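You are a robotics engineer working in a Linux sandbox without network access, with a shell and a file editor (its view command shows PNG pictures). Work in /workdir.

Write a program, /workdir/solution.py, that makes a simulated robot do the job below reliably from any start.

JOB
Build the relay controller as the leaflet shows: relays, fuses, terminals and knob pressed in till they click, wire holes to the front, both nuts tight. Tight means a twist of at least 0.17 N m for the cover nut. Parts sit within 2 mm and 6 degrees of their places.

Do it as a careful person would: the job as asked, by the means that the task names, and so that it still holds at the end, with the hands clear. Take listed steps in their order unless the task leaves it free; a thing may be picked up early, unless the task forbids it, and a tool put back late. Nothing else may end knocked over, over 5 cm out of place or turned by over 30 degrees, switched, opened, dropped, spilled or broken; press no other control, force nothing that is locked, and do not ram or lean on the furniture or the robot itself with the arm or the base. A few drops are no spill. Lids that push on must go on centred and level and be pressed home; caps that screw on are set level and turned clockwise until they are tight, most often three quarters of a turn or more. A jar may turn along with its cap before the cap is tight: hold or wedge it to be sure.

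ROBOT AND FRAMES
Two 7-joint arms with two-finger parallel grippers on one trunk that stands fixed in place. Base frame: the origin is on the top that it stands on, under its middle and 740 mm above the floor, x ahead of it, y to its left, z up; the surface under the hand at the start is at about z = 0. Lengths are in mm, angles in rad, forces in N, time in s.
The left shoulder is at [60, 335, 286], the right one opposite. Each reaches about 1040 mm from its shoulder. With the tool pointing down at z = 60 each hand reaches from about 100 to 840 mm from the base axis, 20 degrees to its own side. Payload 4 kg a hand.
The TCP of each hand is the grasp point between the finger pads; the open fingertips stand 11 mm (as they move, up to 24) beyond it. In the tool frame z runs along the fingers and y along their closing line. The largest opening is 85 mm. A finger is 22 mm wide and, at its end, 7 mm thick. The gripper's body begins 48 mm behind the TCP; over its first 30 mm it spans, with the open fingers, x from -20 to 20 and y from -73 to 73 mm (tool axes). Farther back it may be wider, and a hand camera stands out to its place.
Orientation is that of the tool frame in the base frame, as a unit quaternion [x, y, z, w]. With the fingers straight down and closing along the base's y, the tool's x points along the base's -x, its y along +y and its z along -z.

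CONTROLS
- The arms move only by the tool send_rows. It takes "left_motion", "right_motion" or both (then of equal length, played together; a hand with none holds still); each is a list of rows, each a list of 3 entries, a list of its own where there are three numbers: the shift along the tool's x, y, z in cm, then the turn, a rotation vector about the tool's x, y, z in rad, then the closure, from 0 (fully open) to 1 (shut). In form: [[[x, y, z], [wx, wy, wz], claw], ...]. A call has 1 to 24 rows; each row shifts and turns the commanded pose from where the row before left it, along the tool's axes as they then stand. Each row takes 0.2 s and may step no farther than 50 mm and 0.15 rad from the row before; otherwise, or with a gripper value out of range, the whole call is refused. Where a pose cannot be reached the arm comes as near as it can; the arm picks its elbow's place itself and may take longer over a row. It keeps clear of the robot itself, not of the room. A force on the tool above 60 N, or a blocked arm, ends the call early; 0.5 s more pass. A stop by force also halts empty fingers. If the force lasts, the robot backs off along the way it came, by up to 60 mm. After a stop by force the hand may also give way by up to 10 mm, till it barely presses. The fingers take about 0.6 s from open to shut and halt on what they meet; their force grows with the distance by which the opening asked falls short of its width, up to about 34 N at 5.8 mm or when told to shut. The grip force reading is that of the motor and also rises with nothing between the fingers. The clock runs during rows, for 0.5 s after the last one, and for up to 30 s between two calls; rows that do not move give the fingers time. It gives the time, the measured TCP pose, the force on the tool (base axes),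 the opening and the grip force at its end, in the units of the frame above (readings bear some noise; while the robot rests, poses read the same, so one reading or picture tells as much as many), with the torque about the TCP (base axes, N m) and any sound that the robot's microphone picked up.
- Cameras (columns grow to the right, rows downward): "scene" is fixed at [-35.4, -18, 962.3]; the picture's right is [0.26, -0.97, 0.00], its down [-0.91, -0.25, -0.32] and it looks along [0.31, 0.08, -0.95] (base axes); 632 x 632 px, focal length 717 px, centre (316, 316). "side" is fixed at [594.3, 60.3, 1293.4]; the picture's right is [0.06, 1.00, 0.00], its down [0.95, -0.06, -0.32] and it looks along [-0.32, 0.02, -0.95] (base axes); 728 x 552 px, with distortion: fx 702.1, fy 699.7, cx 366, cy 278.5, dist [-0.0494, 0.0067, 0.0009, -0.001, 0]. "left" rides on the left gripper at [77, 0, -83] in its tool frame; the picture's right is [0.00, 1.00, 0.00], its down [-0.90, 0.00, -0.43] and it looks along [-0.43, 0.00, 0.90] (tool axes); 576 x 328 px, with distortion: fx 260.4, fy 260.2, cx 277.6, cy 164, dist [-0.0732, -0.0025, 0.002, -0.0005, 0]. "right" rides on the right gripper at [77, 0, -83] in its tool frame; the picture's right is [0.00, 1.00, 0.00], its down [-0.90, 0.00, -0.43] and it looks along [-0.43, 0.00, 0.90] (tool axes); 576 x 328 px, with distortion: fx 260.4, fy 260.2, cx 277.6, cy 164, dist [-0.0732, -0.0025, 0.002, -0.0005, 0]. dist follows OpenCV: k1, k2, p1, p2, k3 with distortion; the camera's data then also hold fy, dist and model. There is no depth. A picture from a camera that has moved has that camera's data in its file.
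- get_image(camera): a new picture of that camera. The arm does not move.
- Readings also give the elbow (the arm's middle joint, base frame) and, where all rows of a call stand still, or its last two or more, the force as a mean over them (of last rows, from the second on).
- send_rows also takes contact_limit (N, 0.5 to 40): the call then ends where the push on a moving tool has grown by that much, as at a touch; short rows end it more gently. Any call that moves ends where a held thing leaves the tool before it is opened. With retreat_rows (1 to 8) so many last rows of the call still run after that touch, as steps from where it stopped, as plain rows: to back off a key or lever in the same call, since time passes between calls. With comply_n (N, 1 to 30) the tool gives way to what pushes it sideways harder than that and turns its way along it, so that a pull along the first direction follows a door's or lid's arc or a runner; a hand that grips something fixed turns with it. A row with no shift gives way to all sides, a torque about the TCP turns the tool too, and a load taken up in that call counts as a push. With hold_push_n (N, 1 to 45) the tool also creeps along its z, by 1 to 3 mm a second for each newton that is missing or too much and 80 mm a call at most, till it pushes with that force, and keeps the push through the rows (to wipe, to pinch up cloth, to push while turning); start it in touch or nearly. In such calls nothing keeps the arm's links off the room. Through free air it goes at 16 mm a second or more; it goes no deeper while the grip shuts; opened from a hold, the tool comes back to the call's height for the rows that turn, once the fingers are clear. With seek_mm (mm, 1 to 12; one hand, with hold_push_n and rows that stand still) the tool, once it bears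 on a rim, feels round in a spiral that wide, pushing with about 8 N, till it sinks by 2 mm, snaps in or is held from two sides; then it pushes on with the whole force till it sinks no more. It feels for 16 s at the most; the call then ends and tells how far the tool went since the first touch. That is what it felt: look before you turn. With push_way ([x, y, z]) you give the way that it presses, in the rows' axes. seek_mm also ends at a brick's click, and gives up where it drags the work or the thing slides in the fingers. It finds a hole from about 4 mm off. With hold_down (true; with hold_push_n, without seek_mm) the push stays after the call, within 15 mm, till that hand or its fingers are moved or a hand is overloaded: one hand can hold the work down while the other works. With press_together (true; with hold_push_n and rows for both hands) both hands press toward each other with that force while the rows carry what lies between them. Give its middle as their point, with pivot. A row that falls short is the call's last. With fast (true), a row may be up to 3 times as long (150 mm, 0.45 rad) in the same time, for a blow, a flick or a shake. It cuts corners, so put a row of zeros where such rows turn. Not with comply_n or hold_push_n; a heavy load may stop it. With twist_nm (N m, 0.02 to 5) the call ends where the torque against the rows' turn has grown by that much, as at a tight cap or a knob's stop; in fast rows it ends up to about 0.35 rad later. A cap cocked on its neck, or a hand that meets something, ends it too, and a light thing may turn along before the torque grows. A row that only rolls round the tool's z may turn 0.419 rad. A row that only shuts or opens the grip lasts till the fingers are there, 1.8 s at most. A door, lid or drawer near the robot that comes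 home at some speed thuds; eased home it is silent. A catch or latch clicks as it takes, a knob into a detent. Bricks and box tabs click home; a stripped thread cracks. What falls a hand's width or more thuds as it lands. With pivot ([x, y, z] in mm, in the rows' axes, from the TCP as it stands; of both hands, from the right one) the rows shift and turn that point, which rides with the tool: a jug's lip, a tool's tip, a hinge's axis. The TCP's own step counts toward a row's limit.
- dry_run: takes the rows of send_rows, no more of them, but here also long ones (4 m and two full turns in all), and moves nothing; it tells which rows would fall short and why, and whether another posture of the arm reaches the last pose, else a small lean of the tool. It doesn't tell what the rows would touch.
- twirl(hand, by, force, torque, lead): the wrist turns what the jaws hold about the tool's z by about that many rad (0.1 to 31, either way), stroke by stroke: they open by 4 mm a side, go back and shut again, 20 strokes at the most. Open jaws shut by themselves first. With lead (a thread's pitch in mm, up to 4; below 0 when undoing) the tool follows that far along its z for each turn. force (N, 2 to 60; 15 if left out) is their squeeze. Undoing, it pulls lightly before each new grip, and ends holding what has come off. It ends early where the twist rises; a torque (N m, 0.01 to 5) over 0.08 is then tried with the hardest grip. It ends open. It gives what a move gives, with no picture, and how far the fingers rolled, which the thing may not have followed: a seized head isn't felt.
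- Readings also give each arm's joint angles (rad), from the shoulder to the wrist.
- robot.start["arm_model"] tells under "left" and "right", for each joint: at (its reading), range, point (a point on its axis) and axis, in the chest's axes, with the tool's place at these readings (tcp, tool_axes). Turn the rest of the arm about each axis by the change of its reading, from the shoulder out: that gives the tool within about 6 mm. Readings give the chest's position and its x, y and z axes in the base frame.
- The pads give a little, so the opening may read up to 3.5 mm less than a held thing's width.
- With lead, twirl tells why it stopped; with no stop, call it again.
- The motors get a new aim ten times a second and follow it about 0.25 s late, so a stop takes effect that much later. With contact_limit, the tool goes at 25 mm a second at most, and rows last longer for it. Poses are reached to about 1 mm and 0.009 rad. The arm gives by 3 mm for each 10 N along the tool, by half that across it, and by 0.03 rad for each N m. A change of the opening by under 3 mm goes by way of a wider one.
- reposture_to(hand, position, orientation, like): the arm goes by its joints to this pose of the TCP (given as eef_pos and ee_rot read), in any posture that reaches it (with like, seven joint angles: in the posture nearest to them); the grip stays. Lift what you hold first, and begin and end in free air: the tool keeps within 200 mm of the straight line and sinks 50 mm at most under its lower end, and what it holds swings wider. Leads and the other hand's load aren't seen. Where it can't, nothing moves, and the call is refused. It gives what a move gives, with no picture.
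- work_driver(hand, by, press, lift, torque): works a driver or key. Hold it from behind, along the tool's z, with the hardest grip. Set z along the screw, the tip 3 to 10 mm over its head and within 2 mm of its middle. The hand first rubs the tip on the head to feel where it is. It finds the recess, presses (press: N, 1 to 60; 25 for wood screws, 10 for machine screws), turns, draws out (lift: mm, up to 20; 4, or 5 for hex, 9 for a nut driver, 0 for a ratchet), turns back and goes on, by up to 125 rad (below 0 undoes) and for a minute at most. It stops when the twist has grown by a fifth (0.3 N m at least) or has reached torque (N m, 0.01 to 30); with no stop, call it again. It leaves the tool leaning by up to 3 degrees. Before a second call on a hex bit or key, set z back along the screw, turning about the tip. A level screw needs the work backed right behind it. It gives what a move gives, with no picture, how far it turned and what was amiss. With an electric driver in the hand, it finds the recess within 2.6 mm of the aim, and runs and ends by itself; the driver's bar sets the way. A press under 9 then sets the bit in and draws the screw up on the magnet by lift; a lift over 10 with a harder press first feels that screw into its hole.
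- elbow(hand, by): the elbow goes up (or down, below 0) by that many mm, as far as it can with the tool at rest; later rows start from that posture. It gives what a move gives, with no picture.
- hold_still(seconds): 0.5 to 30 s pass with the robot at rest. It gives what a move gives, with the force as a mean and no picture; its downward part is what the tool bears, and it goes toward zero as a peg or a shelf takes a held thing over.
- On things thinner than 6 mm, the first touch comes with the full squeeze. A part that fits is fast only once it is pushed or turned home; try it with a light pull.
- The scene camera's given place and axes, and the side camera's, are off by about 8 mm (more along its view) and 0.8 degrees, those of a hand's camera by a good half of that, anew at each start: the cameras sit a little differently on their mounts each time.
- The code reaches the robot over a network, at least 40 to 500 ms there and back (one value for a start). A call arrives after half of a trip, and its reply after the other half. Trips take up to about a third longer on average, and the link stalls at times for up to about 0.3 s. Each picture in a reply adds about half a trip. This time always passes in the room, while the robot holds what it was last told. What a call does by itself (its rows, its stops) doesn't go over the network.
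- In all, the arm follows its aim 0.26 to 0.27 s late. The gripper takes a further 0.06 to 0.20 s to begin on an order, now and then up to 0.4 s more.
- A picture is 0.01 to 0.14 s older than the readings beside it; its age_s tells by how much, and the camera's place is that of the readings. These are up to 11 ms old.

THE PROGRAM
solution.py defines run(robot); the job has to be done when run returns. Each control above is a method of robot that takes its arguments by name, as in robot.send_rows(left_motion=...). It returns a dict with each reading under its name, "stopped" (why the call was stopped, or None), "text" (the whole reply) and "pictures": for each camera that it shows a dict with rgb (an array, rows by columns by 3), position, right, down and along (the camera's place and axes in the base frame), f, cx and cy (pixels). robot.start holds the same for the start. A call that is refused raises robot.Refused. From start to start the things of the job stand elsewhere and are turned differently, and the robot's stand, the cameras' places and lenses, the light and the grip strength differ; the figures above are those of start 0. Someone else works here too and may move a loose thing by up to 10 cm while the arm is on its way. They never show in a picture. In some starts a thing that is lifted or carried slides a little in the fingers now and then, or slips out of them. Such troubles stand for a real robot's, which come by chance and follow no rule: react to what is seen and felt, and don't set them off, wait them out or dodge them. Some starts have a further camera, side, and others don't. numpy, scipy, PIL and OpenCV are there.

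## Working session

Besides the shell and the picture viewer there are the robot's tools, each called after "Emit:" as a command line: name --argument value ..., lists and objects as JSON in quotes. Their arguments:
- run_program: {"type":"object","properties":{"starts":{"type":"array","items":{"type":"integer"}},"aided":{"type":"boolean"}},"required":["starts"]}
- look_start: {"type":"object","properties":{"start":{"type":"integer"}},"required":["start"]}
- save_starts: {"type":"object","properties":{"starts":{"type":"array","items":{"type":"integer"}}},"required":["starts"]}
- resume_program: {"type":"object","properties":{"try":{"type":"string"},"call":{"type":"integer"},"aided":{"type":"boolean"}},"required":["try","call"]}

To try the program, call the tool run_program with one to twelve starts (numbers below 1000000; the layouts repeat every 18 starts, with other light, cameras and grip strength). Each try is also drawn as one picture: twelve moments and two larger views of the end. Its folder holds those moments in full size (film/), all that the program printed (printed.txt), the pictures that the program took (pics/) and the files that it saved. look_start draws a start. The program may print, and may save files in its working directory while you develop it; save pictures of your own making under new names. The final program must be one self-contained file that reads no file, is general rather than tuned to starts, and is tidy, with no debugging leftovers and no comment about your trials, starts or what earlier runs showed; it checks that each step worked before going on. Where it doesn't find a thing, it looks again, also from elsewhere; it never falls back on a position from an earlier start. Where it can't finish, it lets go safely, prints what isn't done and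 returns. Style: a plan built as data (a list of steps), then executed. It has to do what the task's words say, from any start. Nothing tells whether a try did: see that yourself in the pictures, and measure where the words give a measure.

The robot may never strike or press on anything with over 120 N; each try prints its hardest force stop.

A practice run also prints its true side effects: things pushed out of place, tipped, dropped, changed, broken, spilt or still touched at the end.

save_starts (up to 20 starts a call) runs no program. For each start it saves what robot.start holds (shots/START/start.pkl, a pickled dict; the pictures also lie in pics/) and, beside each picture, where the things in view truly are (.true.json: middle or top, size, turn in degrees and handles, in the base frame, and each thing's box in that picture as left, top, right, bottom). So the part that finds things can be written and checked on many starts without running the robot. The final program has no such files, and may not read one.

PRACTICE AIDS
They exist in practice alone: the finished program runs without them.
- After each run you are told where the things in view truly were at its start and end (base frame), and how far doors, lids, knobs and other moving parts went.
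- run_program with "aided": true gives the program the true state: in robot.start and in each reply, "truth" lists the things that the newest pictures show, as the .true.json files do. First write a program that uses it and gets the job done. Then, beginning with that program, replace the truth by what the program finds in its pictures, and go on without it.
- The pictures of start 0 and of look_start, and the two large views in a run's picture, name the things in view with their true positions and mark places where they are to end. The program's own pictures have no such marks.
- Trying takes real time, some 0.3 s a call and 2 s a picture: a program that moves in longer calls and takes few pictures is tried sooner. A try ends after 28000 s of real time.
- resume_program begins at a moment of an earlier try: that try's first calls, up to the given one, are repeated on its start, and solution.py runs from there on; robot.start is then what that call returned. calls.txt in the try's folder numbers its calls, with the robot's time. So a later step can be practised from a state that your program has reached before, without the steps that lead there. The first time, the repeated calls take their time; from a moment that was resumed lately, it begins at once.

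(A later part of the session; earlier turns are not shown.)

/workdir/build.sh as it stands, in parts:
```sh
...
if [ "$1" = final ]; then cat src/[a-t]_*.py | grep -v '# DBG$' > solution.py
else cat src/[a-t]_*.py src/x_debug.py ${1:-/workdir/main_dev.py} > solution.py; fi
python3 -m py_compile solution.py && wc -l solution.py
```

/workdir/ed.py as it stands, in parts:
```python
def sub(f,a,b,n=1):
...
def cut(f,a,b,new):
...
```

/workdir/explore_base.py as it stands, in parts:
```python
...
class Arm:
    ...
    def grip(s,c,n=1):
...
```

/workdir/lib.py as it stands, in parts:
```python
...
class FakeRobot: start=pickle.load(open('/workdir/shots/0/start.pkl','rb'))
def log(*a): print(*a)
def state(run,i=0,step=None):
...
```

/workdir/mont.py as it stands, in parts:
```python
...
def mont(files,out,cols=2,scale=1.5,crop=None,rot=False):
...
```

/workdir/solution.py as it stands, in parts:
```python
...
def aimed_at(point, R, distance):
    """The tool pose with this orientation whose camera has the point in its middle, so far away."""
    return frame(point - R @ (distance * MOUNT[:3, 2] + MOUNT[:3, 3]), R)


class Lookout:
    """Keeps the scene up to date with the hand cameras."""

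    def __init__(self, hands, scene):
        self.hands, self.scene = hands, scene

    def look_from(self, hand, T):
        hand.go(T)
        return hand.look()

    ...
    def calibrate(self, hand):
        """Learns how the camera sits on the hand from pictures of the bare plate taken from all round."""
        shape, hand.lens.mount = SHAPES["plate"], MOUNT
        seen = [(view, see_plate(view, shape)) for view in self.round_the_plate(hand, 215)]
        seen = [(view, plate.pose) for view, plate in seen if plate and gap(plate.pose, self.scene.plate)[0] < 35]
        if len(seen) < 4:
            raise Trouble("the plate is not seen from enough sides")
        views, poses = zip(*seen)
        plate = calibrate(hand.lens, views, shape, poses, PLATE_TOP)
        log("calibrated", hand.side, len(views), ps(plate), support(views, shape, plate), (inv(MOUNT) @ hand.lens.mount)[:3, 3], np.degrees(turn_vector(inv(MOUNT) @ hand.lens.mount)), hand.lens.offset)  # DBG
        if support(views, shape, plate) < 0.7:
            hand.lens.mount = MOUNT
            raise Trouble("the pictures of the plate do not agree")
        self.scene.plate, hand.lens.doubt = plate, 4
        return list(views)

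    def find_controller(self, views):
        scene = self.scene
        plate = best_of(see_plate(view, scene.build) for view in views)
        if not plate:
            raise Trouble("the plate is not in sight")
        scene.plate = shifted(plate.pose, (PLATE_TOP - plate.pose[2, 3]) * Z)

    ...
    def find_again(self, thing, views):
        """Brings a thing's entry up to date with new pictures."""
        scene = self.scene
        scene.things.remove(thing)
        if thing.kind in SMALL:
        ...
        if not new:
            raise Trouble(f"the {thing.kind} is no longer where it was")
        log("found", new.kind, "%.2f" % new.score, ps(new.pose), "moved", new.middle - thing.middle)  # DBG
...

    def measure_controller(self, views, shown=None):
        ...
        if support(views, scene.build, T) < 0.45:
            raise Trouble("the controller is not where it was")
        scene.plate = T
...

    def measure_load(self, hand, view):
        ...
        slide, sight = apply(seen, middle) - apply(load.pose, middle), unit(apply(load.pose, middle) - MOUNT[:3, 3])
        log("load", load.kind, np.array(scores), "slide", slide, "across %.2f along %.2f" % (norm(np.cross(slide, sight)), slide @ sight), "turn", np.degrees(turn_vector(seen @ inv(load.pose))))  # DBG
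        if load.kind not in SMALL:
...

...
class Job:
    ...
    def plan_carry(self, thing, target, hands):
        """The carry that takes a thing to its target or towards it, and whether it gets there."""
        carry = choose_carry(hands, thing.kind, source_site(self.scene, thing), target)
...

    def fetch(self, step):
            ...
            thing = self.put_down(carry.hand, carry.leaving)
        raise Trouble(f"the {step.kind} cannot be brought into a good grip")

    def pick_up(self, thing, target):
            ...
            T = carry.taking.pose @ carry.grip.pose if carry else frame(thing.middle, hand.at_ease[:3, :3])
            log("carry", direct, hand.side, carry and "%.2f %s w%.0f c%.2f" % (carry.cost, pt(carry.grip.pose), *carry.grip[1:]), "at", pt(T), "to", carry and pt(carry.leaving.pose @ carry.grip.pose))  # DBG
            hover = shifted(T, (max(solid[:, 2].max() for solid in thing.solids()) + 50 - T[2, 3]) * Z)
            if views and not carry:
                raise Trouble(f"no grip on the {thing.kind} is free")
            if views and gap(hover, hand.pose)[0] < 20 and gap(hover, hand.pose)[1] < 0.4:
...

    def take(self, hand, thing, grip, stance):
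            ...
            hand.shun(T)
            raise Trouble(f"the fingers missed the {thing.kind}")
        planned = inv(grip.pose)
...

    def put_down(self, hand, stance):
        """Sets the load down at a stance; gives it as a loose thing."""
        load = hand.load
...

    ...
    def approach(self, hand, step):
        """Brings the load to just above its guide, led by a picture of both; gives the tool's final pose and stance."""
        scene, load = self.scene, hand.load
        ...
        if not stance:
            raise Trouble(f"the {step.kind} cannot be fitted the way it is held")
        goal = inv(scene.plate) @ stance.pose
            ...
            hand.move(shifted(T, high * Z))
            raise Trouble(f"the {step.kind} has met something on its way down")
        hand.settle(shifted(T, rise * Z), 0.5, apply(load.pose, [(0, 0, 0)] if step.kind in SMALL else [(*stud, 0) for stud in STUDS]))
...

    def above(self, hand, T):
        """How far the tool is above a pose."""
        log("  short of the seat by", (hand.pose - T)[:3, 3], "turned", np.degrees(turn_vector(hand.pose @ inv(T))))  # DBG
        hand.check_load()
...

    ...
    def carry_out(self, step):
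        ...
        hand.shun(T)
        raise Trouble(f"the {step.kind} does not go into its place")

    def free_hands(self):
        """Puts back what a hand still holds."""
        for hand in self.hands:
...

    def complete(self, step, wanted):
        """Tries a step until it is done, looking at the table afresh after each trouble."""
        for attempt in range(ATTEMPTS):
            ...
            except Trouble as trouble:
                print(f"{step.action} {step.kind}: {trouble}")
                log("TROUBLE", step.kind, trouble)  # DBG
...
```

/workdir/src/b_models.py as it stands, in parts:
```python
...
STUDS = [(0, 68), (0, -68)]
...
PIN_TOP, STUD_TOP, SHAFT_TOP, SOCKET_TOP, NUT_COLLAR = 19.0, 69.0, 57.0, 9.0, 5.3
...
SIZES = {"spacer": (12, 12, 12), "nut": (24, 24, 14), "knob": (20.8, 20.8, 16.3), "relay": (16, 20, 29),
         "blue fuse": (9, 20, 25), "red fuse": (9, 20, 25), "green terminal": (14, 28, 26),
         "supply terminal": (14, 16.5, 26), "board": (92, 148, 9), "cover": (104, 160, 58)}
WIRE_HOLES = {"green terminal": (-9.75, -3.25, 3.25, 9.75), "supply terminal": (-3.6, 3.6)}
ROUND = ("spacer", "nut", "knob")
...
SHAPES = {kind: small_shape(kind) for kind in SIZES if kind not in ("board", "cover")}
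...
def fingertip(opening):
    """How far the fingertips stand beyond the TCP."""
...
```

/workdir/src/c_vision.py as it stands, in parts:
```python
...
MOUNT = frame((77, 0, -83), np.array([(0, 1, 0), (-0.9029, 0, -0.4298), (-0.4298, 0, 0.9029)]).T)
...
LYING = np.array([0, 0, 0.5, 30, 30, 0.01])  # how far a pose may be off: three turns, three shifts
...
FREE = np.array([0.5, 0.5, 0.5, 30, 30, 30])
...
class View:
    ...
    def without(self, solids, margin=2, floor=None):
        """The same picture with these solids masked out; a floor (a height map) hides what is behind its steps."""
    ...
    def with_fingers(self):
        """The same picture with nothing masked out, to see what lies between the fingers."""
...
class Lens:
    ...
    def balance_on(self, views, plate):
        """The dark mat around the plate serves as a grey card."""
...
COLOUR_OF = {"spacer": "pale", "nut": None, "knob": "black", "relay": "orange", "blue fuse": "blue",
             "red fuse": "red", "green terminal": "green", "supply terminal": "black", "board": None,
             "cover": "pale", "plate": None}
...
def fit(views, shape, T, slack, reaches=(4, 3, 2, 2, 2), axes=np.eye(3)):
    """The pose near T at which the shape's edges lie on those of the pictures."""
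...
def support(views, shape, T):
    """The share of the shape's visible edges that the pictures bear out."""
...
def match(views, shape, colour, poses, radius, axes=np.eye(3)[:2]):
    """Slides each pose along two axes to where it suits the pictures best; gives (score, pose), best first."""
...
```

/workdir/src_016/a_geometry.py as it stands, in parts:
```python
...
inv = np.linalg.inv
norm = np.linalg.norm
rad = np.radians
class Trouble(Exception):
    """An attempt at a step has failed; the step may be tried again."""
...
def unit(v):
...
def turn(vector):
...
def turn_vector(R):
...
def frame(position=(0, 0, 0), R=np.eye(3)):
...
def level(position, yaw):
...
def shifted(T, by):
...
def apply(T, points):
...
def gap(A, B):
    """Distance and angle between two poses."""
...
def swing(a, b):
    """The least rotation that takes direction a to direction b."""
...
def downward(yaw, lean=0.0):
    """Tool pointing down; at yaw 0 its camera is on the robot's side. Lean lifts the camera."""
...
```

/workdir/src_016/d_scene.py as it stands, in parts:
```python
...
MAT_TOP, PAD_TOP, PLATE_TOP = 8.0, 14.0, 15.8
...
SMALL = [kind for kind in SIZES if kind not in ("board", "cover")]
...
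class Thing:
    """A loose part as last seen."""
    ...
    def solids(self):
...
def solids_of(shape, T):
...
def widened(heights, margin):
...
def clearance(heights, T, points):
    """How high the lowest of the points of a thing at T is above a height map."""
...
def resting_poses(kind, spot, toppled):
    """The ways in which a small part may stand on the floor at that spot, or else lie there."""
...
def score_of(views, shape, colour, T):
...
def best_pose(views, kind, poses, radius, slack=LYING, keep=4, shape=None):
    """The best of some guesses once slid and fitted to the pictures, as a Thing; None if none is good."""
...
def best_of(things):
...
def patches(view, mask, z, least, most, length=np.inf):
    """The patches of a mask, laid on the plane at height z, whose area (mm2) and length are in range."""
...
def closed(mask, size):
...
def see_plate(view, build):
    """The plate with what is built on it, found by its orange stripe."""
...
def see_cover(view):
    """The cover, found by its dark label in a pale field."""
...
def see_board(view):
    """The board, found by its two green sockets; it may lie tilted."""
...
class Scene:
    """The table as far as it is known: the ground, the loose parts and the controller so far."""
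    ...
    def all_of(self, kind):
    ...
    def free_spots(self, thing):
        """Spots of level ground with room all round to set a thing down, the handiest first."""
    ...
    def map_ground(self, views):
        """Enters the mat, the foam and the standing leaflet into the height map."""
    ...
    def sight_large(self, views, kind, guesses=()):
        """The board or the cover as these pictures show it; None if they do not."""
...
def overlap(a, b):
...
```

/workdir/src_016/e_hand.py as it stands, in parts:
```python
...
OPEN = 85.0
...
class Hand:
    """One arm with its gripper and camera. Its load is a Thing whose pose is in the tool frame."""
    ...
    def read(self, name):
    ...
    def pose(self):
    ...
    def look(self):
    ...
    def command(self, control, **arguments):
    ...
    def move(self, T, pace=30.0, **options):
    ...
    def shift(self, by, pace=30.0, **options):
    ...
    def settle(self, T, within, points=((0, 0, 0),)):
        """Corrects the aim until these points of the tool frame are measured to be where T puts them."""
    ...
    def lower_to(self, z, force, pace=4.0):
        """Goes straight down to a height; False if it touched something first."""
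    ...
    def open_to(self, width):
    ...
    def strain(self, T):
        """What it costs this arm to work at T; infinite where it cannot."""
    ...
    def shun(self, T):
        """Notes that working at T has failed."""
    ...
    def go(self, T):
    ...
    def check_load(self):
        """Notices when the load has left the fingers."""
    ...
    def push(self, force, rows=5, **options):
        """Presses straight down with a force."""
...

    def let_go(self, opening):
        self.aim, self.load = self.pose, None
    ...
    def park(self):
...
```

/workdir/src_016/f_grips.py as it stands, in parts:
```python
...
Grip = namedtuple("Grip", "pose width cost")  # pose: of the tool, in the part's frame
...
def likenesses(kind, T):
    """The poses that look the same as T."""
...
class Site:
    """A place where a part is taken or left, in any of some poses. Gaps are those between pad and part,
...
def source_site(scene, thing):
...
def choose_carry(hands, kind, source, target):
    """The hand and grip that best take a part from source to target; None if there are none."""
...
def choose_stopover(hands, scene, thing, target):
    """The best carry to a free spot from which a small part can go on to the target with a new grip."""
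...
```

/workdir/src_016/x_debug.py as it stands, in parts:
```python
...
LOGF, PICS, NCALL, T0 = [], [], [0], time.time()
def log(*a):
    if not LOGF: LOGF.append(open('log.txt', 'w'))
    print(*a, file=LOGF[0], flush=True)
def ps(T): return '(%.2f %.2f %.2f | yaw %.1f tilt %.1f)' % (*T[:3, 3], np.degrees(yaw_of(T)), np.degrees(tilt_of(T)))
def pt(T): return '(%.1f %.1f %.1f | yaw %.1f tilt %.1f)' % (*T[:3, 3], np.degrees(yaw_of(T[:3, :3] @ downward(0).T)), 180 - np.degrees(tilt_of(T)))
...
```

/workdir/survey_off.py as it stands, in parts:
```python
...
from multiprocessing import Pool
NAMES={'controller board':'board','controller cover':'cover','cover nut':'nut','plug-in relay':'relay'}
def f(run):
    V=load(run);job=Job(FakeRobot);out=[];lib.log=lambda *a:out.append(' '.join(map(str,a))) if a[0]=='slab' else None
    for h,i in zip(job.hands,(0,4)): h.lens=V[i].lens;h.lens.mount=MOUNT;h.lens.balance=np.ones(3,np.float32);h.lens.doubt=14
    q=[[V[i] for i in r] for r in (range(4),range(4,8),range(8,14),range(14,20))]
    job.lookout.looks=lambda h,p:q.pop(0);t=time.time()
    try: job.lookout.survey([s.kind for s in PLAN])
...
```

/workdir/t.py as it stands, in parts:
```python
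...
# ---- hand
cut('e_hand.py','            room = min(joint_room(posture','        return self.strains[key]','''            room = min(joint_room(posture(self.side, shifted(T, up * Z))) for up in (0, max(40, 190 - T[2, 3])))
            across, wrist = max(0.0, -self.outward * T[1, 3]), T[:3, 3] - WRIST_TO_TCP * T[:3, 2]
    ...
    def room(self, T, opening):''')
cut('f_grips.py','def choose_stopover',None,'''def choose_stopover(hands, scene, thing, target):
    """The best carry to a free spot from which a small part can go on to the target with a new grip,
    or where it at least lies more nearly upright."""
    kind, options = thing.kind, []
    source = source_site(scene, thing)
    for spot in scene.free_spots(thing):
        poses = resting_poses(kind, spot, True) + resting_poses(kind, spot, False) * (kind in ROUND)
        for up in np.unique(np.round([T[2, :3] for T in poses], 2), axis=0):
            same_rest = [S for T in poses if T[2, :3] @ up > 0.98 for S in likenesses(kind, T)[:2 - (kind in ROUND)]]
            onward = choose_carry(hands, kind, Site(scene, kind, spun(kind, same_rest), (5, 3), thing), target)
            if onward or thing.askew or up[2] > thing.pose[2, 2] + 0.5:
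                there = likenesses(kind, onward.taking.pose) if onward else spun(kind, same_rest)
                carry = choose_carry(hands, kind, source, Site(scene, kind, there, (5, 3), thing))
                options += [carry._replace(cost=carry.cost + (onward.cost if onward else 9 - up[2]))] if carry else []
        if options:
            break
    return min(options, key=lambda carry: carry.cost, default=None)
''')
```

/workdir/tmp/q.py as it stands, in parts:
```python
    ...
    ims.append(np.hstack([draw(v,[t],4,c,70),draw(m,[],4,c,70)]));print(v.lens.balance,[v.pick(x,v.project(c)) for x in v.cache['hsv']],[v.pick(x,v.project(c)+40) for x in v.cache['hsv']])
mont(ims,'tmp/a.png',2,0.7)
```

```bash
cd /workdir && python3 - <<'E'
s=open('t.py').read()
i=s.index("cut('f_grips.py','def choose_stopover'")
s=s[:i]+'''cut('f_grips.py','def choose_stopover',None,\'\'\'def choose_stopover(hands, scene, thing, target):
    """The best carry to a free spot from which a small part can go on to the target with a new grip,
    or where it at least lies level or more nearly upright."""
    kind, source, options = thing.kind, source_site(scene, thing), []

    def square(poses):
        return [T for T in poses if abs(T[2, :3]).max() > 0.999]

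    for spot in scene.free_spots(thing):
        poses = square(resting_poses(kind, spot, True) + resting_poses(kind, spot, False) * (kind in ROUND))
        for up in np.unique(np.round([T[2, :3] for T in poses]), axis=0):
            there = Site(scene, kind, square(S for T in poses if T[2, :3] @ up > 0.9 for S in likenesses(kind, T)), (5, 3), thing)
            onward = choose_carry(hands, kind, there, target)
            if onward:
                there = Site(scene, kind, likenesses(kind, onward.taking.pose), (5, 3), thing)
            if onward or thing.askew or up[2] > thing.pose[2, 2] + 0.5:
                carry = choose_carry(hands, kind, source, there)
                options += [carry._replace(cost=carry.cost + (onward.cost if onward else 9 - up[2]))] if carry else []
        if options:
            break
    return min(options, key=lambda carry: carry.cost, default=None)
\'\'\')
'''
open('t.py','w').write(s)
E
python3 t.py && cat > src/h_job.py <<'E'


# ---------------------------------------------------------------- looking

SLIDING = np.array([0.01, 0.01, 0.01, 5, 0.1, 5])  # how a small part may move between the pads, in the tool's axes
SWINGING = np.array([0.01, 0.2, 0.01, 5, 0.1, 5])
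OVERVIEW = ((470, 320), (470, 90), (300, 10), (390, 200))
CLOSER_LOOKS = ((250, 130), (430, 420), (320, 470), (560, 250), (400, -40))


def aimed_at(point, R, distance):
    """The tool pose with this orientation whose camera has the point in its middle, so far away."""
    return frame(point - R @ (distance * MOUNT[:3, 2] + MOUNT[:3, 3]), R)


class Lookout:
    """Keeps the scene up to date with the hand cameras."""

    def __init__(self, hands, scene):
        self.hands, self.scene = hands, scene
        self.surveys = 0

    def look_from(self, hand, T):
        hand.go(T)
        return hand.look()

    def raised_clear(self, hand, poses):
        """Those of the poses that the arm can take, raised as far as the things below demand."""
        heights, body = widened(self.scene.heights(), 8), hand.body()
        poses = [shifted(T, max(0, 15 - clearance(heights, T, body)) * Z) for T in poses]
        return [T for T in poses if hand.strain(T) < np.inf]

    def looks(self, hand, poses, enough=np.inf):
        """Pictures from those of these poses that the arm gets to."""
        views = []
        for T in self.raised_clear(hand, poses):
            if len(views) < enough:
                with suppress(Blocked):
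                    views.append(self.look_from(hand, T))
        return views

    def overview(self, hand, spots=OVERVIEW, height=290):
        """Pictures of this hand's half of the table, from slightly different places at each survey."""
        R = downward(np.pi / 2 * hand.outward, rad(12))
        aside = 14 * np.sin(self.surveys * np.array([2.4, 1.3, 0]))
        return self.looks(hand, [frame(aside + (x, y * hand.outward, height), R) for x, y in spots])

    def round_the_plate(self, hand, distance):
        return self.looks(hand, [aimed_at(self.scene.plate[:3, 3], downward(rad(yaw) * hand.outward, rad(lean)), distance)
                                 for yaw, lean in ((40, 14), (120, -12), (210, -10), (150, 12), (70, -12), (0, 12))])

    def side_views(self, hand, thing, R, count):
        """Pictures of a thing from beside a tool orientation; they show a terminal's wire holes if they can."""
        R = swing(R[:, 2], -Z) @ R
        distance = 175 if thing.kind in SMALL else 250
        options = [aimed_at(thing.middle, turn(rad(yaw) * Z) @ turn(rad(roll) * R[:, 0]) @ R, distance)
                   for yaw, roll in ((60, 0), (-60, 0), (0, 22), (0, -22), (110, 0), (-110, 0), (180, 0))]
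        front = thing.pose[:3, 0] * (thing.kind in WIRE_HOLES)
        return self.looks(hand, sorted(self.raised_clear(hand, options), key=lambda T: (
            hand.strain(T) + T[2, 3] / 100 - 3 * T[:3, 2] @ front + 0.1 * gap(T, frame(R=R))[1])), count)

    def calibrate(self, hand):
        """Learns how the camera sits on the hand from pictures of the bare plate taken from all round."""
        shape, hand.lens.mount = SHAPES["plate"], MOUNT
        seen = [(view, see_plate(view, shape)) for view in self.round_the_plate(hand, 215)]
        seen = [(view, plate.pose) for view, plate in seen if plate and gap(plate.pose, self.scene.plate)[0] < 35]
        if len(seen) < 4:
            raise Trouble("the plate is not seen from enough sides")
        views, poses = zip(*seen)
        plate = calibrate(hand.lens, views, shape, poses, PLATE_TOP)
        log("calibrated", hand.side, len(views), ps(plate), support(views, shape, plate), (inv(MOUNT) @ hand.lens.mount)[:3, 3], np.degrees(turn_vector(inv(MOUNT) @ hand.lens.mount)), hand.lens.offset)  # DBG
        if support(views, shape, plate) < 0.7:
            hand.lens.mount = MOUNT
            raise Trouble("the pictures of the plate do not agree")
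        self.scene.plate, hand.lens.doubt = plate, 4
        return list(views)

    def find_controller(self, views):
        """Looks for the controller anywhere on the table; False if it is not seen."""
        scene = self.scene
        seen = [see_plate(view, scene.build) for view in views]
        seen += [see_cover(view) for view in views if any(kind == "cover" for kind, _ in scene.fitted)]
        plate = best_of(seen)
        if plate:
            scene.plate = shifted(plate.pose, (PLATE_TOP - plate.pose[2, 3]) * Z)
        return bool(plate)

    def measure_controller(self, views):
        """Brings the controller's pose up to date; False if it is not seen where it was."""
        scene = self.scene
        guesses = [scene.plate @ level((0, 0, 0), yaw) for yaw in (-0.03, 0, 0.03)]
        poses = [fit(views, scene.build, T, LYING) for T in (scene.plate, match(views, scene.build, None, guesses, 7)[0][1])]
        borne, T = max(((support(views, scene.build, T), T) for T in poses), key=lambda entry: entry[0])
        log("controller", ps(T), "%.2f" % borne)  # DBG
        scene.plate = T if borne > 0.45 else scene.plate
        return borne > 0.45

    def set_up(self, views):
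        """Finds the plate, maps the ground and calibrates both cameras; gives the pictures that this takes."""
        if not self.find_controller(views):
            raise Trouble("the plate is not in sight")
        for hand in self.hands:
            hand.lens.balance_on([view for view in views if view.lens is hand.lens], self.scene.plate)
        self.scene.map_ground(views)
        return [view for hand in self.hands[::-1] for view in self.calibrate(hand)]

    def survey(self, wanted, thorough=False):
        """Finds the controller and the wanted parts afresh, and looks further if one of the first kind is missing."""
        scene, views, close = self.scene, [], []
        for hand in self.hands:
            views += self.overview(hand) + (self.overview(hand, CLOSER_LOOKS, 220) if thorough else [])
        self.surveys += 1
        if not scene.mapped:
            close = self.set_up(views)
        elif not self.measure_controller(views) and self.find_controller(views):
            self.measure_controller(views)
        before, scene.things = scene.things, []
        for kind in [kind for kind in ("board", "cover") if kind in wanted]:
            scene.things += filter(None, [scene.sight_large(views, kind, [t.pose for t in before if t.kind == kind])])
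        if not scene.mapped:
            scene.map_ground(views)
            scene.mapped = True
        self.enter(scene.sight(views + close, [kind for kind in SMALL if kind in wanted]), wanted)
        kind = wanted[0]
        if kind in SMALL and len(scene.all_of(kind)) < wanted.count(kind):
            close = close or self.round_the_plate(self.hands[-1], 200)
            self.measure_controller(close)
            self.enter(scene.sight(close, [kind]), wanted)
        if kind in SMALL and len(scene.all_of(kind)) < wanted.count(kind):
            self.enter(filter(None, [scene.search(views + close, kind)]), wanted)
        for thing in scene.things: log("seen", thing.kind, "%.2f" % thing.score, thing.middle, ps(thing.pose), "askew" * thing.askew)  # DBG

    def enter(self, things, wanted):
        """Adds new things to the scene, doubtful ones only while some of their kind are missing."""
        scene = self.scene
        for thing in things:
            missing = len(scene.all_of(thing.kind)) < wanted.count(thing.kind)
            if (missing or thing.score > 0.6) and not any(overlap(thing, other) for other in scene.things if other.kind in SMALL):
                scene.things.append(thing)

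    def find_again(self, thing, views):
        """Brings a thing's entry up to date with new pictures."""
        scene = self.scene
        scene.things.remove(thing)
        if thing.kind in SMALL:
            seen = scene.sight(views, [thing.kind], thing.middle, 130, 0.75)
            seen = [new for new in seen if not any(overlap(new, other) for other in scene.things if other.kind in SMALL)]
            new = max(seen, key=lambda new: new.score - norm(new.middle - thing.middle) / 400, default=None)
            if not new or new.score < 0.5 or thing.askew:
                askew = scene.search(views, thing.kind, thing.middle, 18)
                new = askew if askew and askew.score > (new.score + 0.06 if new else 0.45) else new
        else:
            new = scene.sight_large(views, thing.kind, [thing.pose])
        if not new:
            raise Trouble(f"the {thing.kind} is no longer where it was")
        log("found", new.kind, "%.2f" % new.score, ps(new.pose), "moved", new.middle - thing.middle, "askew" * new.askew)  # DBG
        scene.things.append(new)
        return new

    def measure_load(self, hand, view):
        """Updates how the load sits in the fingers: it may have slid down or, more rarely, swung between the pads."""
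        load, tool = hand.load, view.tool_pose
        small, colour = load.kind in SMALL, COLOUR_OF[load.kind]
        views = [view.with_fingers() if small else view]
        down = unit(-(tool + hand.origin.pose @ inv(load.pose))[2, :3] * (1, 0, 1))
        pivot = frame((0, 0, fingertip(hand.width) - 5))

        def best(pitches, slack):
            guesses = [tool @ pivot @ frame(R=turn(rad(pitch) * Y)) @ inv(pivot) @ shifted(load.pose, by * down)
                       for pitch in pitches for by in (0, 3, 6, 9)]
            poses = guesses[:1] + [T for _, T in match(views, load.shape, colour, guesses, 3, tool[:3, [0, 2]].T)[:3]]
            poses = [fit(views, load.shape, T, slack if small else FREE, (3, 3, 2, 2), tool[:3, :3]) for T in poses]
            scores = [score_of(views, load.shape, colour, T) + 0.04 * (T is poses[0]) for T in poses]
            return max(scores), inv(tool) @ poses[int(np.argmax(scores))]

        score, seen = best([0], SLIDING)
        swung_score, swung = best([-7, 7, -14, 14, -22, 22], SWINGING)
        has_swung = swung_score > score + (0.12 if small else 0) and load.kind != "nut"
        log("load", load.kind, "%.2f swung %.2f %.1f" % (score, swung_score, np.degrees(turn_vector(swung @ inv(load.pose))[1])), "SWUNG" * has_swung, end=" ")  # DBG
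        score, seen = (swung_score, swung) if has_swung else (score, seen)
        middle = (0, 0, SIZES[load.kind][2] / 2)
        slide, sight = apply(seen, middle) - apply(load.pose, middle), unit(apply(load.pose, middle) - MOUNT[:3, 3])
        across = unit(np.cross(Y, sight))  # one picture tells little along its line of sight
        log("slide", slide, "across %.2f along %.2f" % (slide @ across, slide @ sight), "turn", np.degrees(turn_vector(seen @ inv(load.pose))))  # DBG
        if score < 0.44:
            return
        if not small:
            load.pose = seen
        elif has_swung:
            load.pose = shifted(seen, -np.clip(slide @ sight, 0, 4) * sight)
        elif abs(slide @ across) > 1.1 and abs(down @ across) > 0.3:
            load.pose = shifted(load.pose, np.clip(slide @ across / (down @ across), -6, 10) * down)

    def confirm(self, hand, step):
        """Checks in pictures that the part of this step has stayed in its place."""
        part = Thing(step.kind, self.scene.plate @ frame(step.place))
        slack = LYING * (1, 1, 0.1 * (step.kind not in ROUND), 0.1, 0.1, 1)

        def shown_by(views):
            seen = best_pose(views, step.kind, [part.pose], 2, slack)
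            log("confirm", step.kind, len(views), seen and ("%.2f" % seen.score, (seen.pose - part.pose)[:3, 3]))  # DBG
            return seen and gap(seen.pose, part.pose)[0] < 4

        views = [hand.look()]
        if not shown_by(views):
            self.scene.things.append(part)
            views = self.side_views(hand, part, hand.pose[:3, :3], 2)
            self.scene.things.remove(part)
            if not (views and (shown_by(views) or any(shown_by([view]) for view in views))):
                log("UNCONFIRMED")  # DBG


# ---------------------------------------------------------------- the job

ATTEMPTS = 8
NUT_TORQUE, NUT_PITCH, NUT_TRAVEL = 0.25, 1.0, 6.0
NUT_HOLD = 30.6  # height of the TCP above a nut's base at which the fingers pass over the knob's shaft


class Job:
    def __init__(self, robot):
        self.scene = Scene()
        self.hands = left, right = [Hand(robot, side, self.scene) for side in ("left", "right")]
        left.other, right.other = right, left
        self.lookout = Lookout(self.hands, self.scene)
        self.clear_views = []  # of the controller, taken before a large part hides it
        self.tried = []  # where parts have been sought for the present step

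    # Taking a part

    def target_site(self, step):
        poses = likenesses(step.kind, self.scene.plate @ frame(step.place))
        return Site(self.scene, step.kind, poses, (3, 2), leeway=9.5 * (step.kind == "spacer"), upright=step.kind == "nut")

    def plan_carry(self, thing, target):
        """The carry that takes a thing to its target or towards it, and whether it gets there."""
        if target.holding(thing.pose) is not None:
            thing.pose, thing.askew = target.holding(thing.pose), False
        carry = not thing.askew and choose_carry(self.hands, thing.kind, source_site(self.scene, thing), target)
        if carry or thing.kind not in SMALL:
            return carry, True
        return choose_stopover(self.hands, self.scene, thing, target), False

    def choose_part(self, kind):
        """The part to take next: first one that lies on the controller, last one that has given trouble."""
        def merit(thing):
            in_the_way = (abs(apply(inv(self.scene.plate), thing.middle)[:2]) < (58, 87)).all()
            tried = sum(norm(thing.middle - spot) < 15 for spot in self.tried)
            return thing.score + 0.1 * thing.pose[2, 2] + 0.7 * in_the_way - 0.3 * tried

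        if not self.scene.all_of(kind):
            raise Trouble(f"no {kind} is in sight")
        thing = max(self.scene.all_of(kind), key=merit)
        self.tried.append(thing.middle)
        return thing

    def fetch(self, step):
        """Grips a part for this step in a way that suits its place; gives the hand that holds it."""
        thing = self.choose_part(step.kind)
        for _ in range(5):
            carry, direct = self.pick_up(thing, self.target_site(step))
            if direct:
                return carry.hand
            carry.hand.lift()
            thing = self.put_down(carry.hand, carry.leaving)
        raise Trouble(f"the {step.kind} cannot be brought into a good grip")

    def pick_up(self, thing, target):
        """Looks at a thing from close by until it is sure how to take it, and grips it."""
        scene, lookout = self.scene, self.lookout
        carry, direct = self.plan_carry(thing, target)
        views = []
        for _ in range(6):
            hand = carry.hand if carry else self.hands[int(thing.middle[1] < 0)]
            T = carry.taking.pose @ carry.grip.pose if carry else frame(thing.middle, hand.at_ease[:3, :3])
            log("carry", direct, hand.side, carry and "%.2f %s w%.0f c%.2f" % (carry.cost, pt(carry.grip.pose), *carry.grip[1:]), "at", pt(T), "to", carry and pt(carry.leaving.pose @ carry.grip.pose))  # DBG
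            hover = shifted(T, (max(solid[:, 2].max() for solid in thing.solids()) + 50 - T[2, 3]) * Z)
            if views and not carry:
                raise Trouble(f"no grip on the {thing.kind} is free")
            if views and gap(hover, hand.pose)[0] < 20 and gap(hover, hand.pose)[1] < 0.4:
                self.take(hand, thing, carry.grip, carry.taking)
                return carry, direct
            hand.claw = 0.0
            if carry and thing.kind not in SMALL:
                R = (carry.leaving.pose @ carry.grip.pose)[:3, :3]
                self.clear_views = lookout.looks(hand, [aimed_at(scene.plate[:3, 3] + 25 * Z, R, 200)])
            plain = carry and T[2, 2] < -0.9 and not thing.askew
            views = lookout.side_views(hand, thing, T[:3, :3], 1 if plain else 2)
            try:
                views += [lookout.look_from(hand, hover)] if carry or not views else []
            except Blocked:
                (carry, direct), views = self.plan_carry(thing, target), []
                continue
            before, thing = thing, lookout.find_again(thing, views)
            same = carry and direct and not thing.askew and norm(thing.middle - before.middle) < 5
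            kept = same and target.holding(thing.pose) is None and source_site(scene, thing).stance(hand, carry.grip, T)
            if kept and kept.cost < carry.taking.cost + 0.6 and gap(kept.pose @ carry.grip.pose, T)[1] < 0.2:
                carry = carry._replace(taking=kept)
            else:
                carry, direct = self.plan_carry(thing, target)
        raise Trouble(f"the {thing.kind} cannot be reached")

    def take(self, hand, thing, grip, stance):
        T = stance.pose @ grip.pose
        above = shifted(T, (min(14.0, SIZES[thing.kind][2]) + 4) * Z)
        hand.claw, hand.aim = 1 - stance.opening / OPEN, hand.pose
        hand.move(frame((*T[:2, 3], hand.aim[2, 3]), T[:3, :3]))
        free = hand.move(above, 12, contact_limit=8)
        if free:
            hand.settle(above, 0.9)
            free = hand.lower_to(T[2, 3], 6) or hand.pose[2, 3] < T[2, 3] + 1.5
        if free:
            hand.settle(T, 0.9)
            hand.open_to(0)
        if not free or abs(hand.width - grip.width) > 2.5:
            hand.let_go(max(stance.opening, hand.width + 6))
            hand.shun(T)
            raise Trouble(f"the fingers missed the {thing.kind}")
        planned = inv(grip.pose)
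        hand.load = Thing(thing.kind, shifted(planned, (inv(hand.pose) @ stance.pose - planned)[:3, 3] * (1, 0, 1)))
        hand.held_width, hand.origin = hand.width, stance
        self.scene.things.remove(thing)

    def put_down(self, hand, stance):
        """Sets the load down at a stance; gives it as a loose thing."""
        load = hand.load
        T = stance.pose @ inv(load.pose)
        self.lookout.measure_load(hand, self.lookout.look_from(hand, shifted(T, 50 * Z)))
        T = shifted(T, (stance.pose - T @ load.pose)[:3, 3])
        if hand.move(shifted(T, 14 * Z), 10, contact_limit=4):
            hand.settle(shifted(T, 14 * Z), 0.6)
            hand.lower_to(T[2, 3] - 4, 3, 2)
        hand.let_go(stance.opening)
        self.scene.things.append(Thing(load.kind, stance.pose))
        return self.scene.things[-1]

    # Fitting it

    def stance_for(self, hand, step):
        stance = self.target_site(step).stance(hand, Grip(inv(hand.load.pose), hand.held_width, 0), hand.pose)
        if not stance:
            raise Trouble(f"the {step.kind} cannot be fitted the way it is held")
        return stance

    def approach(self, hand, step, stance):
        """Brings the load to just above its guide, led by a picture of both; gives the tool's final pose and stance."""
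        scene, load = self.scene, hand.load
        goal = inv(scene.plate) @ stance.pose
        high, rise = max(step.entry + 22, STUD_TOP + 14) - step.place[2], step.entry + 8 - step.place[2]
        view = self.lookout.look_from(hand, shifted(stance.pose @ inv(load.pose), high * Z))
        before = load.pose
        self.lookout.measure_load(hand, view)
        views = [view.without(solids_of(load.shape, view.tool_pose @ load.pose), 3)] + self.clear_views * (step.kind not in SMALL)
        if not self.lookout.measure_controller(views):
            raise Trouble("the controller is not where it was")
        if gap(before, load.pose)[1] > rad(5):
            stance = self.stance_for(hand, step)
            goal = inv(scene.plate) @ stance.pose
        T = scene.plate @ goal @ inv(load.pose)
        hand.move(shifted(T, high * Z))
        if not hand.move(shifted(T, rise * Z), 10, contact_limit=5):
            hand.move(shifted(T, high * Z))
            hand.check_load()
            raise Trouble(f"the {step.kind} has met something on its way down")
        hand.settle(shifted(T, rise * Z), 0.5, apply(load.pose, [(0, 0, 0)] if step.kind in SMALL else [(*stud, 0) for stud in STUDS]))
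        hand.check_load()
        return T, stance

    def above(self, hand, T):
        """How far the tool is above a pose."""
        log("  short of the seat by", (hand.pose - T)[:3, 3], "turned", np.degrees(turn_vector(hand.pose @ inv(T))))  # DBG
        hand.check_load()
        return (hand.pose - T)[2, 3]

    def slip_on(self, hand, T, stance):
        for _ in range(2):
            hand.lower_to(T[2, 3] + stance.lift + 0.5, 4)
            if self.above(hand, T) < max(stance.lift + 2, 12):
                return True
            hand.push(8, seek_mm=4)
        return False

    def lower_over_studs(self, hand, T, stance):
        for _ in range(4):
            hand.lower_to(T[2, 3] - 2, 5)
            if self.above(hand, T) < 1.5:
                return True
            hand.push(9, seek_mm=3)
        return False

    def click_in(self, hand, T, stance):
        """Presses till the part clicks; one that was found in its place may have clicked before."""
        was_in = self.above(hand, T) < 2.5
        hand.sounds = ""
        hand.lower_to(T[2, 3] - 3, 4, 3)
        for force, seek in ((22, {}), (18, {"seek_mm": 3}), (30, {})):
            if self.above(hand, T) < 13 and "snap" not in hand.sounds:
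                hand.push(force, 8, **seek)
        return "snap" in hand.sounds and self.above(hand, T) < 7 or was_in

    def screw_on(self, hand, T, stance):
        hand.lower_to(T[2, 3] - 3, 3, 3)
        if self.above(hand, T) > 3:
            hand.push(5, seek_mm=3)
        start = self.above(hand, T)
        if start > NUT_TRAVEL + 6:
            return False
        base, hand.load = apply(T @ hand.load.pose, (0, 0, 0)), None
        for call in range(8):
            if call or start < 3:
                hand.aim = hand.pose
                hand.open_to(37)
                height = NUT_HOLD + max(1.8, min(start, NUT_TRAVEL) - 1.9 * call)
                hand.move(frame(base + height * Z, swing(hand.aim[:3, 2], -Z) @ hand.aim[:3, :3]))
            hand.command("twirl", hand=hand.side, by=12, force=20, torque=NUT_TORQUE, lead=NUT_PITCH)
            hand.aim = hand.pose
            self.above(hand, T)  # DBG
            if "shut on nothing" in hand.reading["text"]:
                break
            if "rose to the torque" in hand.reading["text"]:
                if self.height_by_touch(hand) < base[2] + SIZES["nut"][2] + 2.5:
                    return True
                hand.move(frame(base + (NUT_HOLD + 4) * Z, hand.aim[:3, :3]), 6, contact_limit=5)
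                hand.command("twirl", hand=hand.side, by=-15, force=30, lead=-NUT_PITCH)
                break
        hand.let_go(40)
        raise Trouble("the nut does not run down its thread")

    def height_by_touch(self, hand):
        """Feels for the top of what stands between the open fingers, and ends above it with open fingers."""
        hand.shift(16 * Z, 8)
        hand.open_to(0)
        hand.lower_to(hand.pose[2, 3] - 20, 3, 2)
        top = hand.pose[2, 3] - fingertip(0)
        log("  top felt at", top - PLATE_TOP)  # DBG
        hand.shift(8 * Z, 8)
        hand.open_to(37)
        return top

    def carry_out(self, step):
        hand = self.fetch(step)
        fit_it = getattr(self, step.action.replace(" ", "_"))
        in_place = self.target_site(step).holding(hand.pose @ hand.load.pose) is not None
        if not in_place:
            hand.lift()
        for _ in range(3):
            stance = self.stance_for(hand, step)
            if in_place:
                T, in_place = shifted(hand.pose, (stance.pose - hand.pose @ hand.load.pose)[2, 3] * Z), False
            else:
                T, stance = self.approach(hand, step, stance)
            if fit_it(hand, T, stance):
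                hand.let_go(max(stance.opening, hand.width))
                self.lookout.confirm(hand, step)
                self.scene.fitted += ((step.kind, step.place),)
                return
            hand.aim = hand.pose
            hand.shift((step.entry + 14 - step.place[2] - self.above(hand, T)) * Z, 5)
        hand.shun(T)
        raise Trouble(f"the {step.kind} does not go into its place")

    def free_hands(self):
        """Puts back what a hand still holds."""
        for hand in self.hands:
            if hand.load:
                with suppress(Trouble):
                    self.put_down(hand, hand.origin)
            if hand.load:
                with suppress(Trouble):
                    hand.aim = hand.pose
                    hand.lower_to(0, 3, 10)
                    hand.let_go(hand.held_width + 8)

    def complete(self, step, wanted):
        """Tries a step until it is done, looking at the table afresh after each trouble."""
        self.tried = []
        for attempt in range(ATTEMPTS):
            try:
                if attempt or not self.scene.mapped:
                    self.lookout.survey(wanted, attempt in (2, 5))
                self.carry_out(step)
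                return True
            except Trouble as trouble:
                print(f"{step.action} {step.kind}: {trouble}")
                log("TROUBLE", step.kind, trouble)  # DBG
                self.free_hands()
        return False

    def withdraw(self):
        for hand in sorted(self.hands, key=lambda hand: hand.pose[2, 3]):
            with suppress(Trouble):
                hand.park()
E
python3 - <<'E'
from ed import *
sub('e_hand.py','''    def let_go(self''','''    def lift(self):
        """Takes up a load that has just been gripped."""
        self.shift(25 * Z, 8)
        self.check_load()

    def let_go(self''')
sub('x_debug.py','def log(*a):','def log(*a, **k):');sub('x_debug.py','flush=True)','flush=True, **k)')
sub('/workdir/lib.py','def log(*a): print(*a)','def log(*a,**k): print(*a,**k)')
E
./build.sh; sed -i "s/lib.log=lambda \*a:/lib.log=lambda *a,**k:/; s/job.lookout.looks=lambda h,p:q.pop(0)/job.lookout.looks=lambda h,p:q.pop(0) if q else []/" survey_off.py; (time python3 survey_off.py 016_start54 016_start59 016_start58 016_start65 016_start69 016_start70) 2>&1 | cut -c1-150 | grep -v slab
```

```text
1942 solution.py
016_start54 83s mat 134895
   weak board 0.53 (223.76 266.35 15.83 | yaw 149.3 tilt 10.6)
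   extra knob 0.54 (349.89 -204.35 14.00 | yaw 0.0 tilt 0.0)
016_start59 75s mat 134455
   extra knob 0.50 (363.61 -219.62 14.00 | yaw 0.0 tilt 0.0)
016_start58 110s mat 135012
   extra green terminal 0.54 (244.72 -140.36 15.00 | yaw -178.2 tilt 90.0)
   weak supply terminal 0.52 (289.75 -204.04 14.00 | yaw 1.1 tilt 0.0)
   extra knob 0.48 (349.38 -204.68 14.00 | yaw 0.0 tilt 0.0)
   MISSED green terminal [235.0, -141.0, 15.0]
016_start65 83s mat 134614
   extra knob 0.57 (348.62 -204.78 14.00 | yaw -0.0 tilt 0.0)
   weak supply terminal 0.48 (289.65 -203.51 14.00 | yaw -2.1 tilt 0.0)
016_start69 153s mat 135528
   extra knob 0.62 (336.28 -298.67 14.00 | yaw 0.0 tilt 0.0)
016_start70 179s mat 135017
   extra board 0.41 (305.70 -69.80 5.42 | yaw 1.9 tilt 15.8)
   extra cover 0.67 (405.92 376.38 9.08 | yaw -174.6 tilt 0.0)
   extra nut 0.79 (241.39 69.47 8.00 | yaw 0.0 tilt 0.0)
   weak nut 0.53 (228.31 228.02 8.00 | yaw 0.0 tilt 0.0)
   weak red fuse 0.53 (349.09 -34.93 14.00 | yaw 0.2 tilt 0.0)
   extra spacer 0.49 (183.68 207.46 0.00 | yaw -0.0 tilt 0.0)
   extra knob 0.48 (335.08 -145.27 14.00 | yaw 0.0 tilt 0.0)
   extra spacer 0.40 (474.48 -22.86 3.16 | yaw 0.3 tilt 45.5)
   MISSED spacer [183.0, 203.0, 6.0]
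   MISSED spacer [477.0, -30.0, 6.0]
   MISSED board [225.0, 368.0, 44.0]
   MISSED cover [404.0, 374.0, 37.0]
   MISSED green terminal [290.0, -35.0, 25.0]
   MISSED green terminal [290.0, -95.0, 25.0]
   MISSED nut [242.0, 65.0, 15.0]

real	6m6.174s
user	11m5.970s
sys	0m8.018s
```

```bash
cd /workdir && for s in 70 58; do awk '/===== 1 /{exit}1' runs/016_start$s/log.txt | grep -E '^(seen|calib|TROUBLE|slab)|PIC' | awk '/PIC/{printf "%s%s ", $2,$4; next}{print}' | cut -c1-200; done; cat truth_tab.py | head -20
```

```text
l0 l1 l2 l3 r4 r5 r6 r7 slab (258.2469482421875, 679.845947265625) (338.57 120.93 8.00 | yaw 0.8 tilt 0.0) 0.2514583589825223
slab (186.99996948242188, 187.99996948242188) (351.75 -92.65 14.00 | yaw 179.7 tilt 0.0) 0.4540020182018457
r8 r9 r10 r11 r12 r13 calibrated right 6 (329.95 120.59 15.80 | yaw 0.0 tilt 0.0) 0.8516407846516193 [1.74 0.88 4.69] [ 0.   -0.59 -0.37] [1.23 0.45 0.25]
l14 l15 l16 l17 l18 l19 calibrated left 6 (329.79 122.78 15.80 | yaw -0.5 tilt 0.0) 0.8857614558774102 [-2.86  9.15 11.34] [ 0.32 -0.33  0.79] [-0.89  1.77  0.68]
slab (253.99996948242188, 679.9998779296875) (340.42 120.33 8.00 | yaw -0.1 tilt 0.0) 0.6587603744527408
slab (191.99996948242188, 180.99996948242188) (349.92 -94.01 14.00 | yaw -180.0 tilt 0.0) 0.8793045584529371
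seen board 0.61 [230.42 374.16  21.22] (231.17 374.40 16.79 | yaw -46.9 tilt 10.1)
seen cover 0.68 [405.67 376.24  37.93] (405.67 376.24 8.93 | yaw -174.6 tilt 0.0)
seen spacer 0.79 [456.11 -97.98  14.  ] (456.11 -97.98 8.00 | yaw 0.0 tilt 0.0)
seen nut 0.67 [241.31  68.95  15.  ] (241.31 68.95 8.00 | yaw -0.0 tilt 0.0)
seen blue fuse 0.66 [202.89 301.62  19.5 ] (202.89 301.62 7.00 | yaw 40.2 tilt 0.0)
seen relay 0.62 [408.5  -33.24  28.5 ] (408.50 -33.24 14.00 | yaw -0.4 tilt 0.0)
seen relay 0.61 [ 409.14 -154.97   28.5 ] (409.14 -154.97 14.00 | yaw 93.0 tilt 0.0)
seen relay 0.61 [408.05 -93.7   28.5 ] (408.05 -93.70 14.00 | yaw 0.7 tilt 0.0)
seen spacer 0.60 [342.87 229.43  14.  ] (342.87 229.43 8.00 | yaw -0.0 tilt 0.0)
seen supply terminal 0.59 [ 289.91 -154.41   27.  ] (289.91 -154.41 14.00 | yaw -2.5 tilt 0.0)
seen red fuse 0.56 [349.02 -34.88  26.5 ] (349.02 -34.88 14.00 | yaw 0.4 tilt 0.0)
seen green terminal 0.52 [287.83 -92.11  27.  ] (287.83 -92.11 14.00 | yaw -0.8 tilt 0.0)
seen spacer 0.51 [183.51 206.94   6.  ] (183.51 206.94 0.00 | yaw -0.0 tilt 0.0)
seen knob 0.49 [ 335.23 -145.62   22.15] (335.23 -145.62 14.00 | yaw 0.0 tilt 0.0)
seen green terminal 0.48 [288.63 -35.15  27.  ] (288.63 -35.15 14.00 | yaw 0.6 tilt 0.0)
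seen nut 0.44 [228.28 228.18  15.  ] (228.28 228.18 8.00 | yaw 0.0 tilt 0.0)
r20 r21 r22 r23 
l0 l1 l2 l3 r4 r5 r6 r7 slab (256.62176513671875, 694.8753051757812) (340.66 69.29 8.00 | yaw 0.8 tilt 0.0) 0.2088855508662917
slab (193.0, 188.0) (353.84 -149.66 14.00 | yaw -180.0 tilt 0.0) 0.7996512618833271
r8 r9 r10 r11 r12 r13 calibrated right 6 (330.00 69.96 15.80 | yaw -0.2 tilt 0.0) 0.8756490609024382 [-1.78 -3.8  -0.88] [ 0.14 -0.39  0.36] [-0.92  0.16  0.12]
l14 l15 l16 l17 l18 l19 calibrated left 6 (329.94 69.91 15.80 | yaw -0.3 tilt 0.0) 0.912930977830384 [-3.09 -0.26  6.83] [0.03 0.03 0.1 ] [ 0.44 -0.05 -0.16]
slab (678.8674926757812, 252.31094360351562) (340.33 69.62 8.00 | yaw 179.9 tilt 0.0) 0.7223823213951291
slab (190.99996948242188, 180.99996948242188) (349.54 -144.52 14.00 | yaw 179.8 tilt 0.0) 0.9475842338188158
seen board 0.62 [236.97 336.36  22.06] (237.00 335.93 17.58 | yaw 12.3 tilt 5.6)
seen cover 0.69 [402.45 377.28  38.32] (402.45 377.28 9.32 | yaw -146.7 tilt 0.0)
seen red fuse 0.79 [348.97 -85.06  26.5 ] (348.97 -85.06 14.00 | yaw -0.1 tilt 0.0)
seen relay 0.77 [ 409.25 -205.64   28.5 ] (409.25 -205.64 14.00 | yaw 2.0 tilt 0.0)
seen relay 0.76 [409.   -85.53  28.5 ] (409.00 -85.53 14.00 | yaw 0.3 tilt 0.0)
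seen relay 0.74 [ 409.12 -146.37   28.5 ] (409.12 -146.37 14.00 | yaw 0.1 tilt 0.0)
seen spacer 0.70 [ 449.33 -129.93   14.  ] (449.33 -129.93 8.00 | yaw -0.0 tilt 0.0)
seen nut 0.69 [239.85  36.45  15.  ] (239.85 36.45 8.00 | yaw -0.0 tilt 0.0)
seen spacer 0.68 [ 600.08 -182.93    6.  ] (600.08 -182.93 0.00 | yaw -0.0 tilt 0.0)
seen blue fuse 0.67 [ 348.67 -145.73   26.5 ] (348.67 -145.73 14.00 | yaw -0.1 tilt 0.0)
seen green terminal 0.67 [289.04 -84.91  27.  ] (289.04 -84.91 14.00 | yaw -0.1 tilt 0.0)
seen spacer 0.67 [406.45 181.26  14.  ] (406.45 181.26 8.00 | yaw -0.0 tilt 0.0)
seen spacer 0.65 [156.64 131.36   6.  ] (156.64 131.36 -0.00 | yaw -0.0 tilt 0.0)
seen nut 0.61 [233.8  171.41  15.  ] (233.80 171.41 8.00 | yaw -0.0 tilt 0.0)
seen green terminal 0.55 [ 232.39 -140.71   15.  ] (245.38 -140.09 15.00 | yaw -177.2 tilt 90.0)
seen supply terminal 0.54 [ 289.69 -204.11   27.  ] (289.69 -204.11 14.00 | yaw 0.9 tilt 0.0)
seen knob 0.48 [ 349.4  -204.72   22.15] (349.40 -204.72 14.00 | yaw 0.0 tilt 0.0)
r20 r21 r22 r23 
import json,glob,sys,pickle
def truth(i):
    out={}
    for f in sorted(glob.glob(f'shots/{i}/pics/*.true.json')):
        for t in json.load(open(f))['things']:
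            out[(t['name'],tuple(t['centre']))]=t
    return list(out.values())
if __name__=='__main__':
  for i in map(int,sys.argv[1:]):
    T=truth(i)
    print('---',i)
    by={}
    for t in T: by.setdefault(t['name'],[]).append(t)
    for n in sorted(by):
        print('  ',n,' | '.join('%d,%d,%d y%d t%d'%(*t['centre'],t['yaw'],t['tilt']) for t in by[n]))
```

```bash
cd /workdir && cat > t.py <<'E'
from lib import *
V=load('016_start70');views=[V[i] for i in range(8)]
print(V[0].lens.balance,V[5].lens.balance)
for v in views[:4]:
    s=[p.mean(0) for _,p in patches(v, closed(v.colour("green") > 0.4, 5), 24, 150, 1100, 50)];b=see_board(v)
    print(v.n,np.array(s).round().tolist(),b and (b.score,ps(b.pose)))
mont([V[0].rgb,V[3].rgb,np.dstack([V[0].colour('green')*255]*3).astype(np.uint8),np.dstack([V[3].colour('green')*255]*3).astype(np.uint8),V[5].rgb,V[7].rgb],'tmp/a.png',2,1)
E
python3 t.py
```

```text
[1.12 1.07 1.12] [0.99 0.98 1.04]
0 [[193.0, 381.0, 24.0], [220.0, 413.0, 24.0]] None
1 [[287.0, -82.0, 24.0], [286.0, -32.0, 24.0], [736.0, 97.0, 24.0], [753.0, 135.0, 24.0], [225.0, 413.0, 24.0]] (np.float64(0.40564818704492134), '(305.66 -70.00 5.45 | yaw 1.9 tilt 15.8)')
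2 [[289.0, -94.0, 24.0], [289.0, -33.0, 24.0]] None
3 [[707.0, 124.0, 24.0], [641.0, 182.0, 24.0], [653.0, 206.0, 24.0], [225.0, 418.0, 24.0]] None
```

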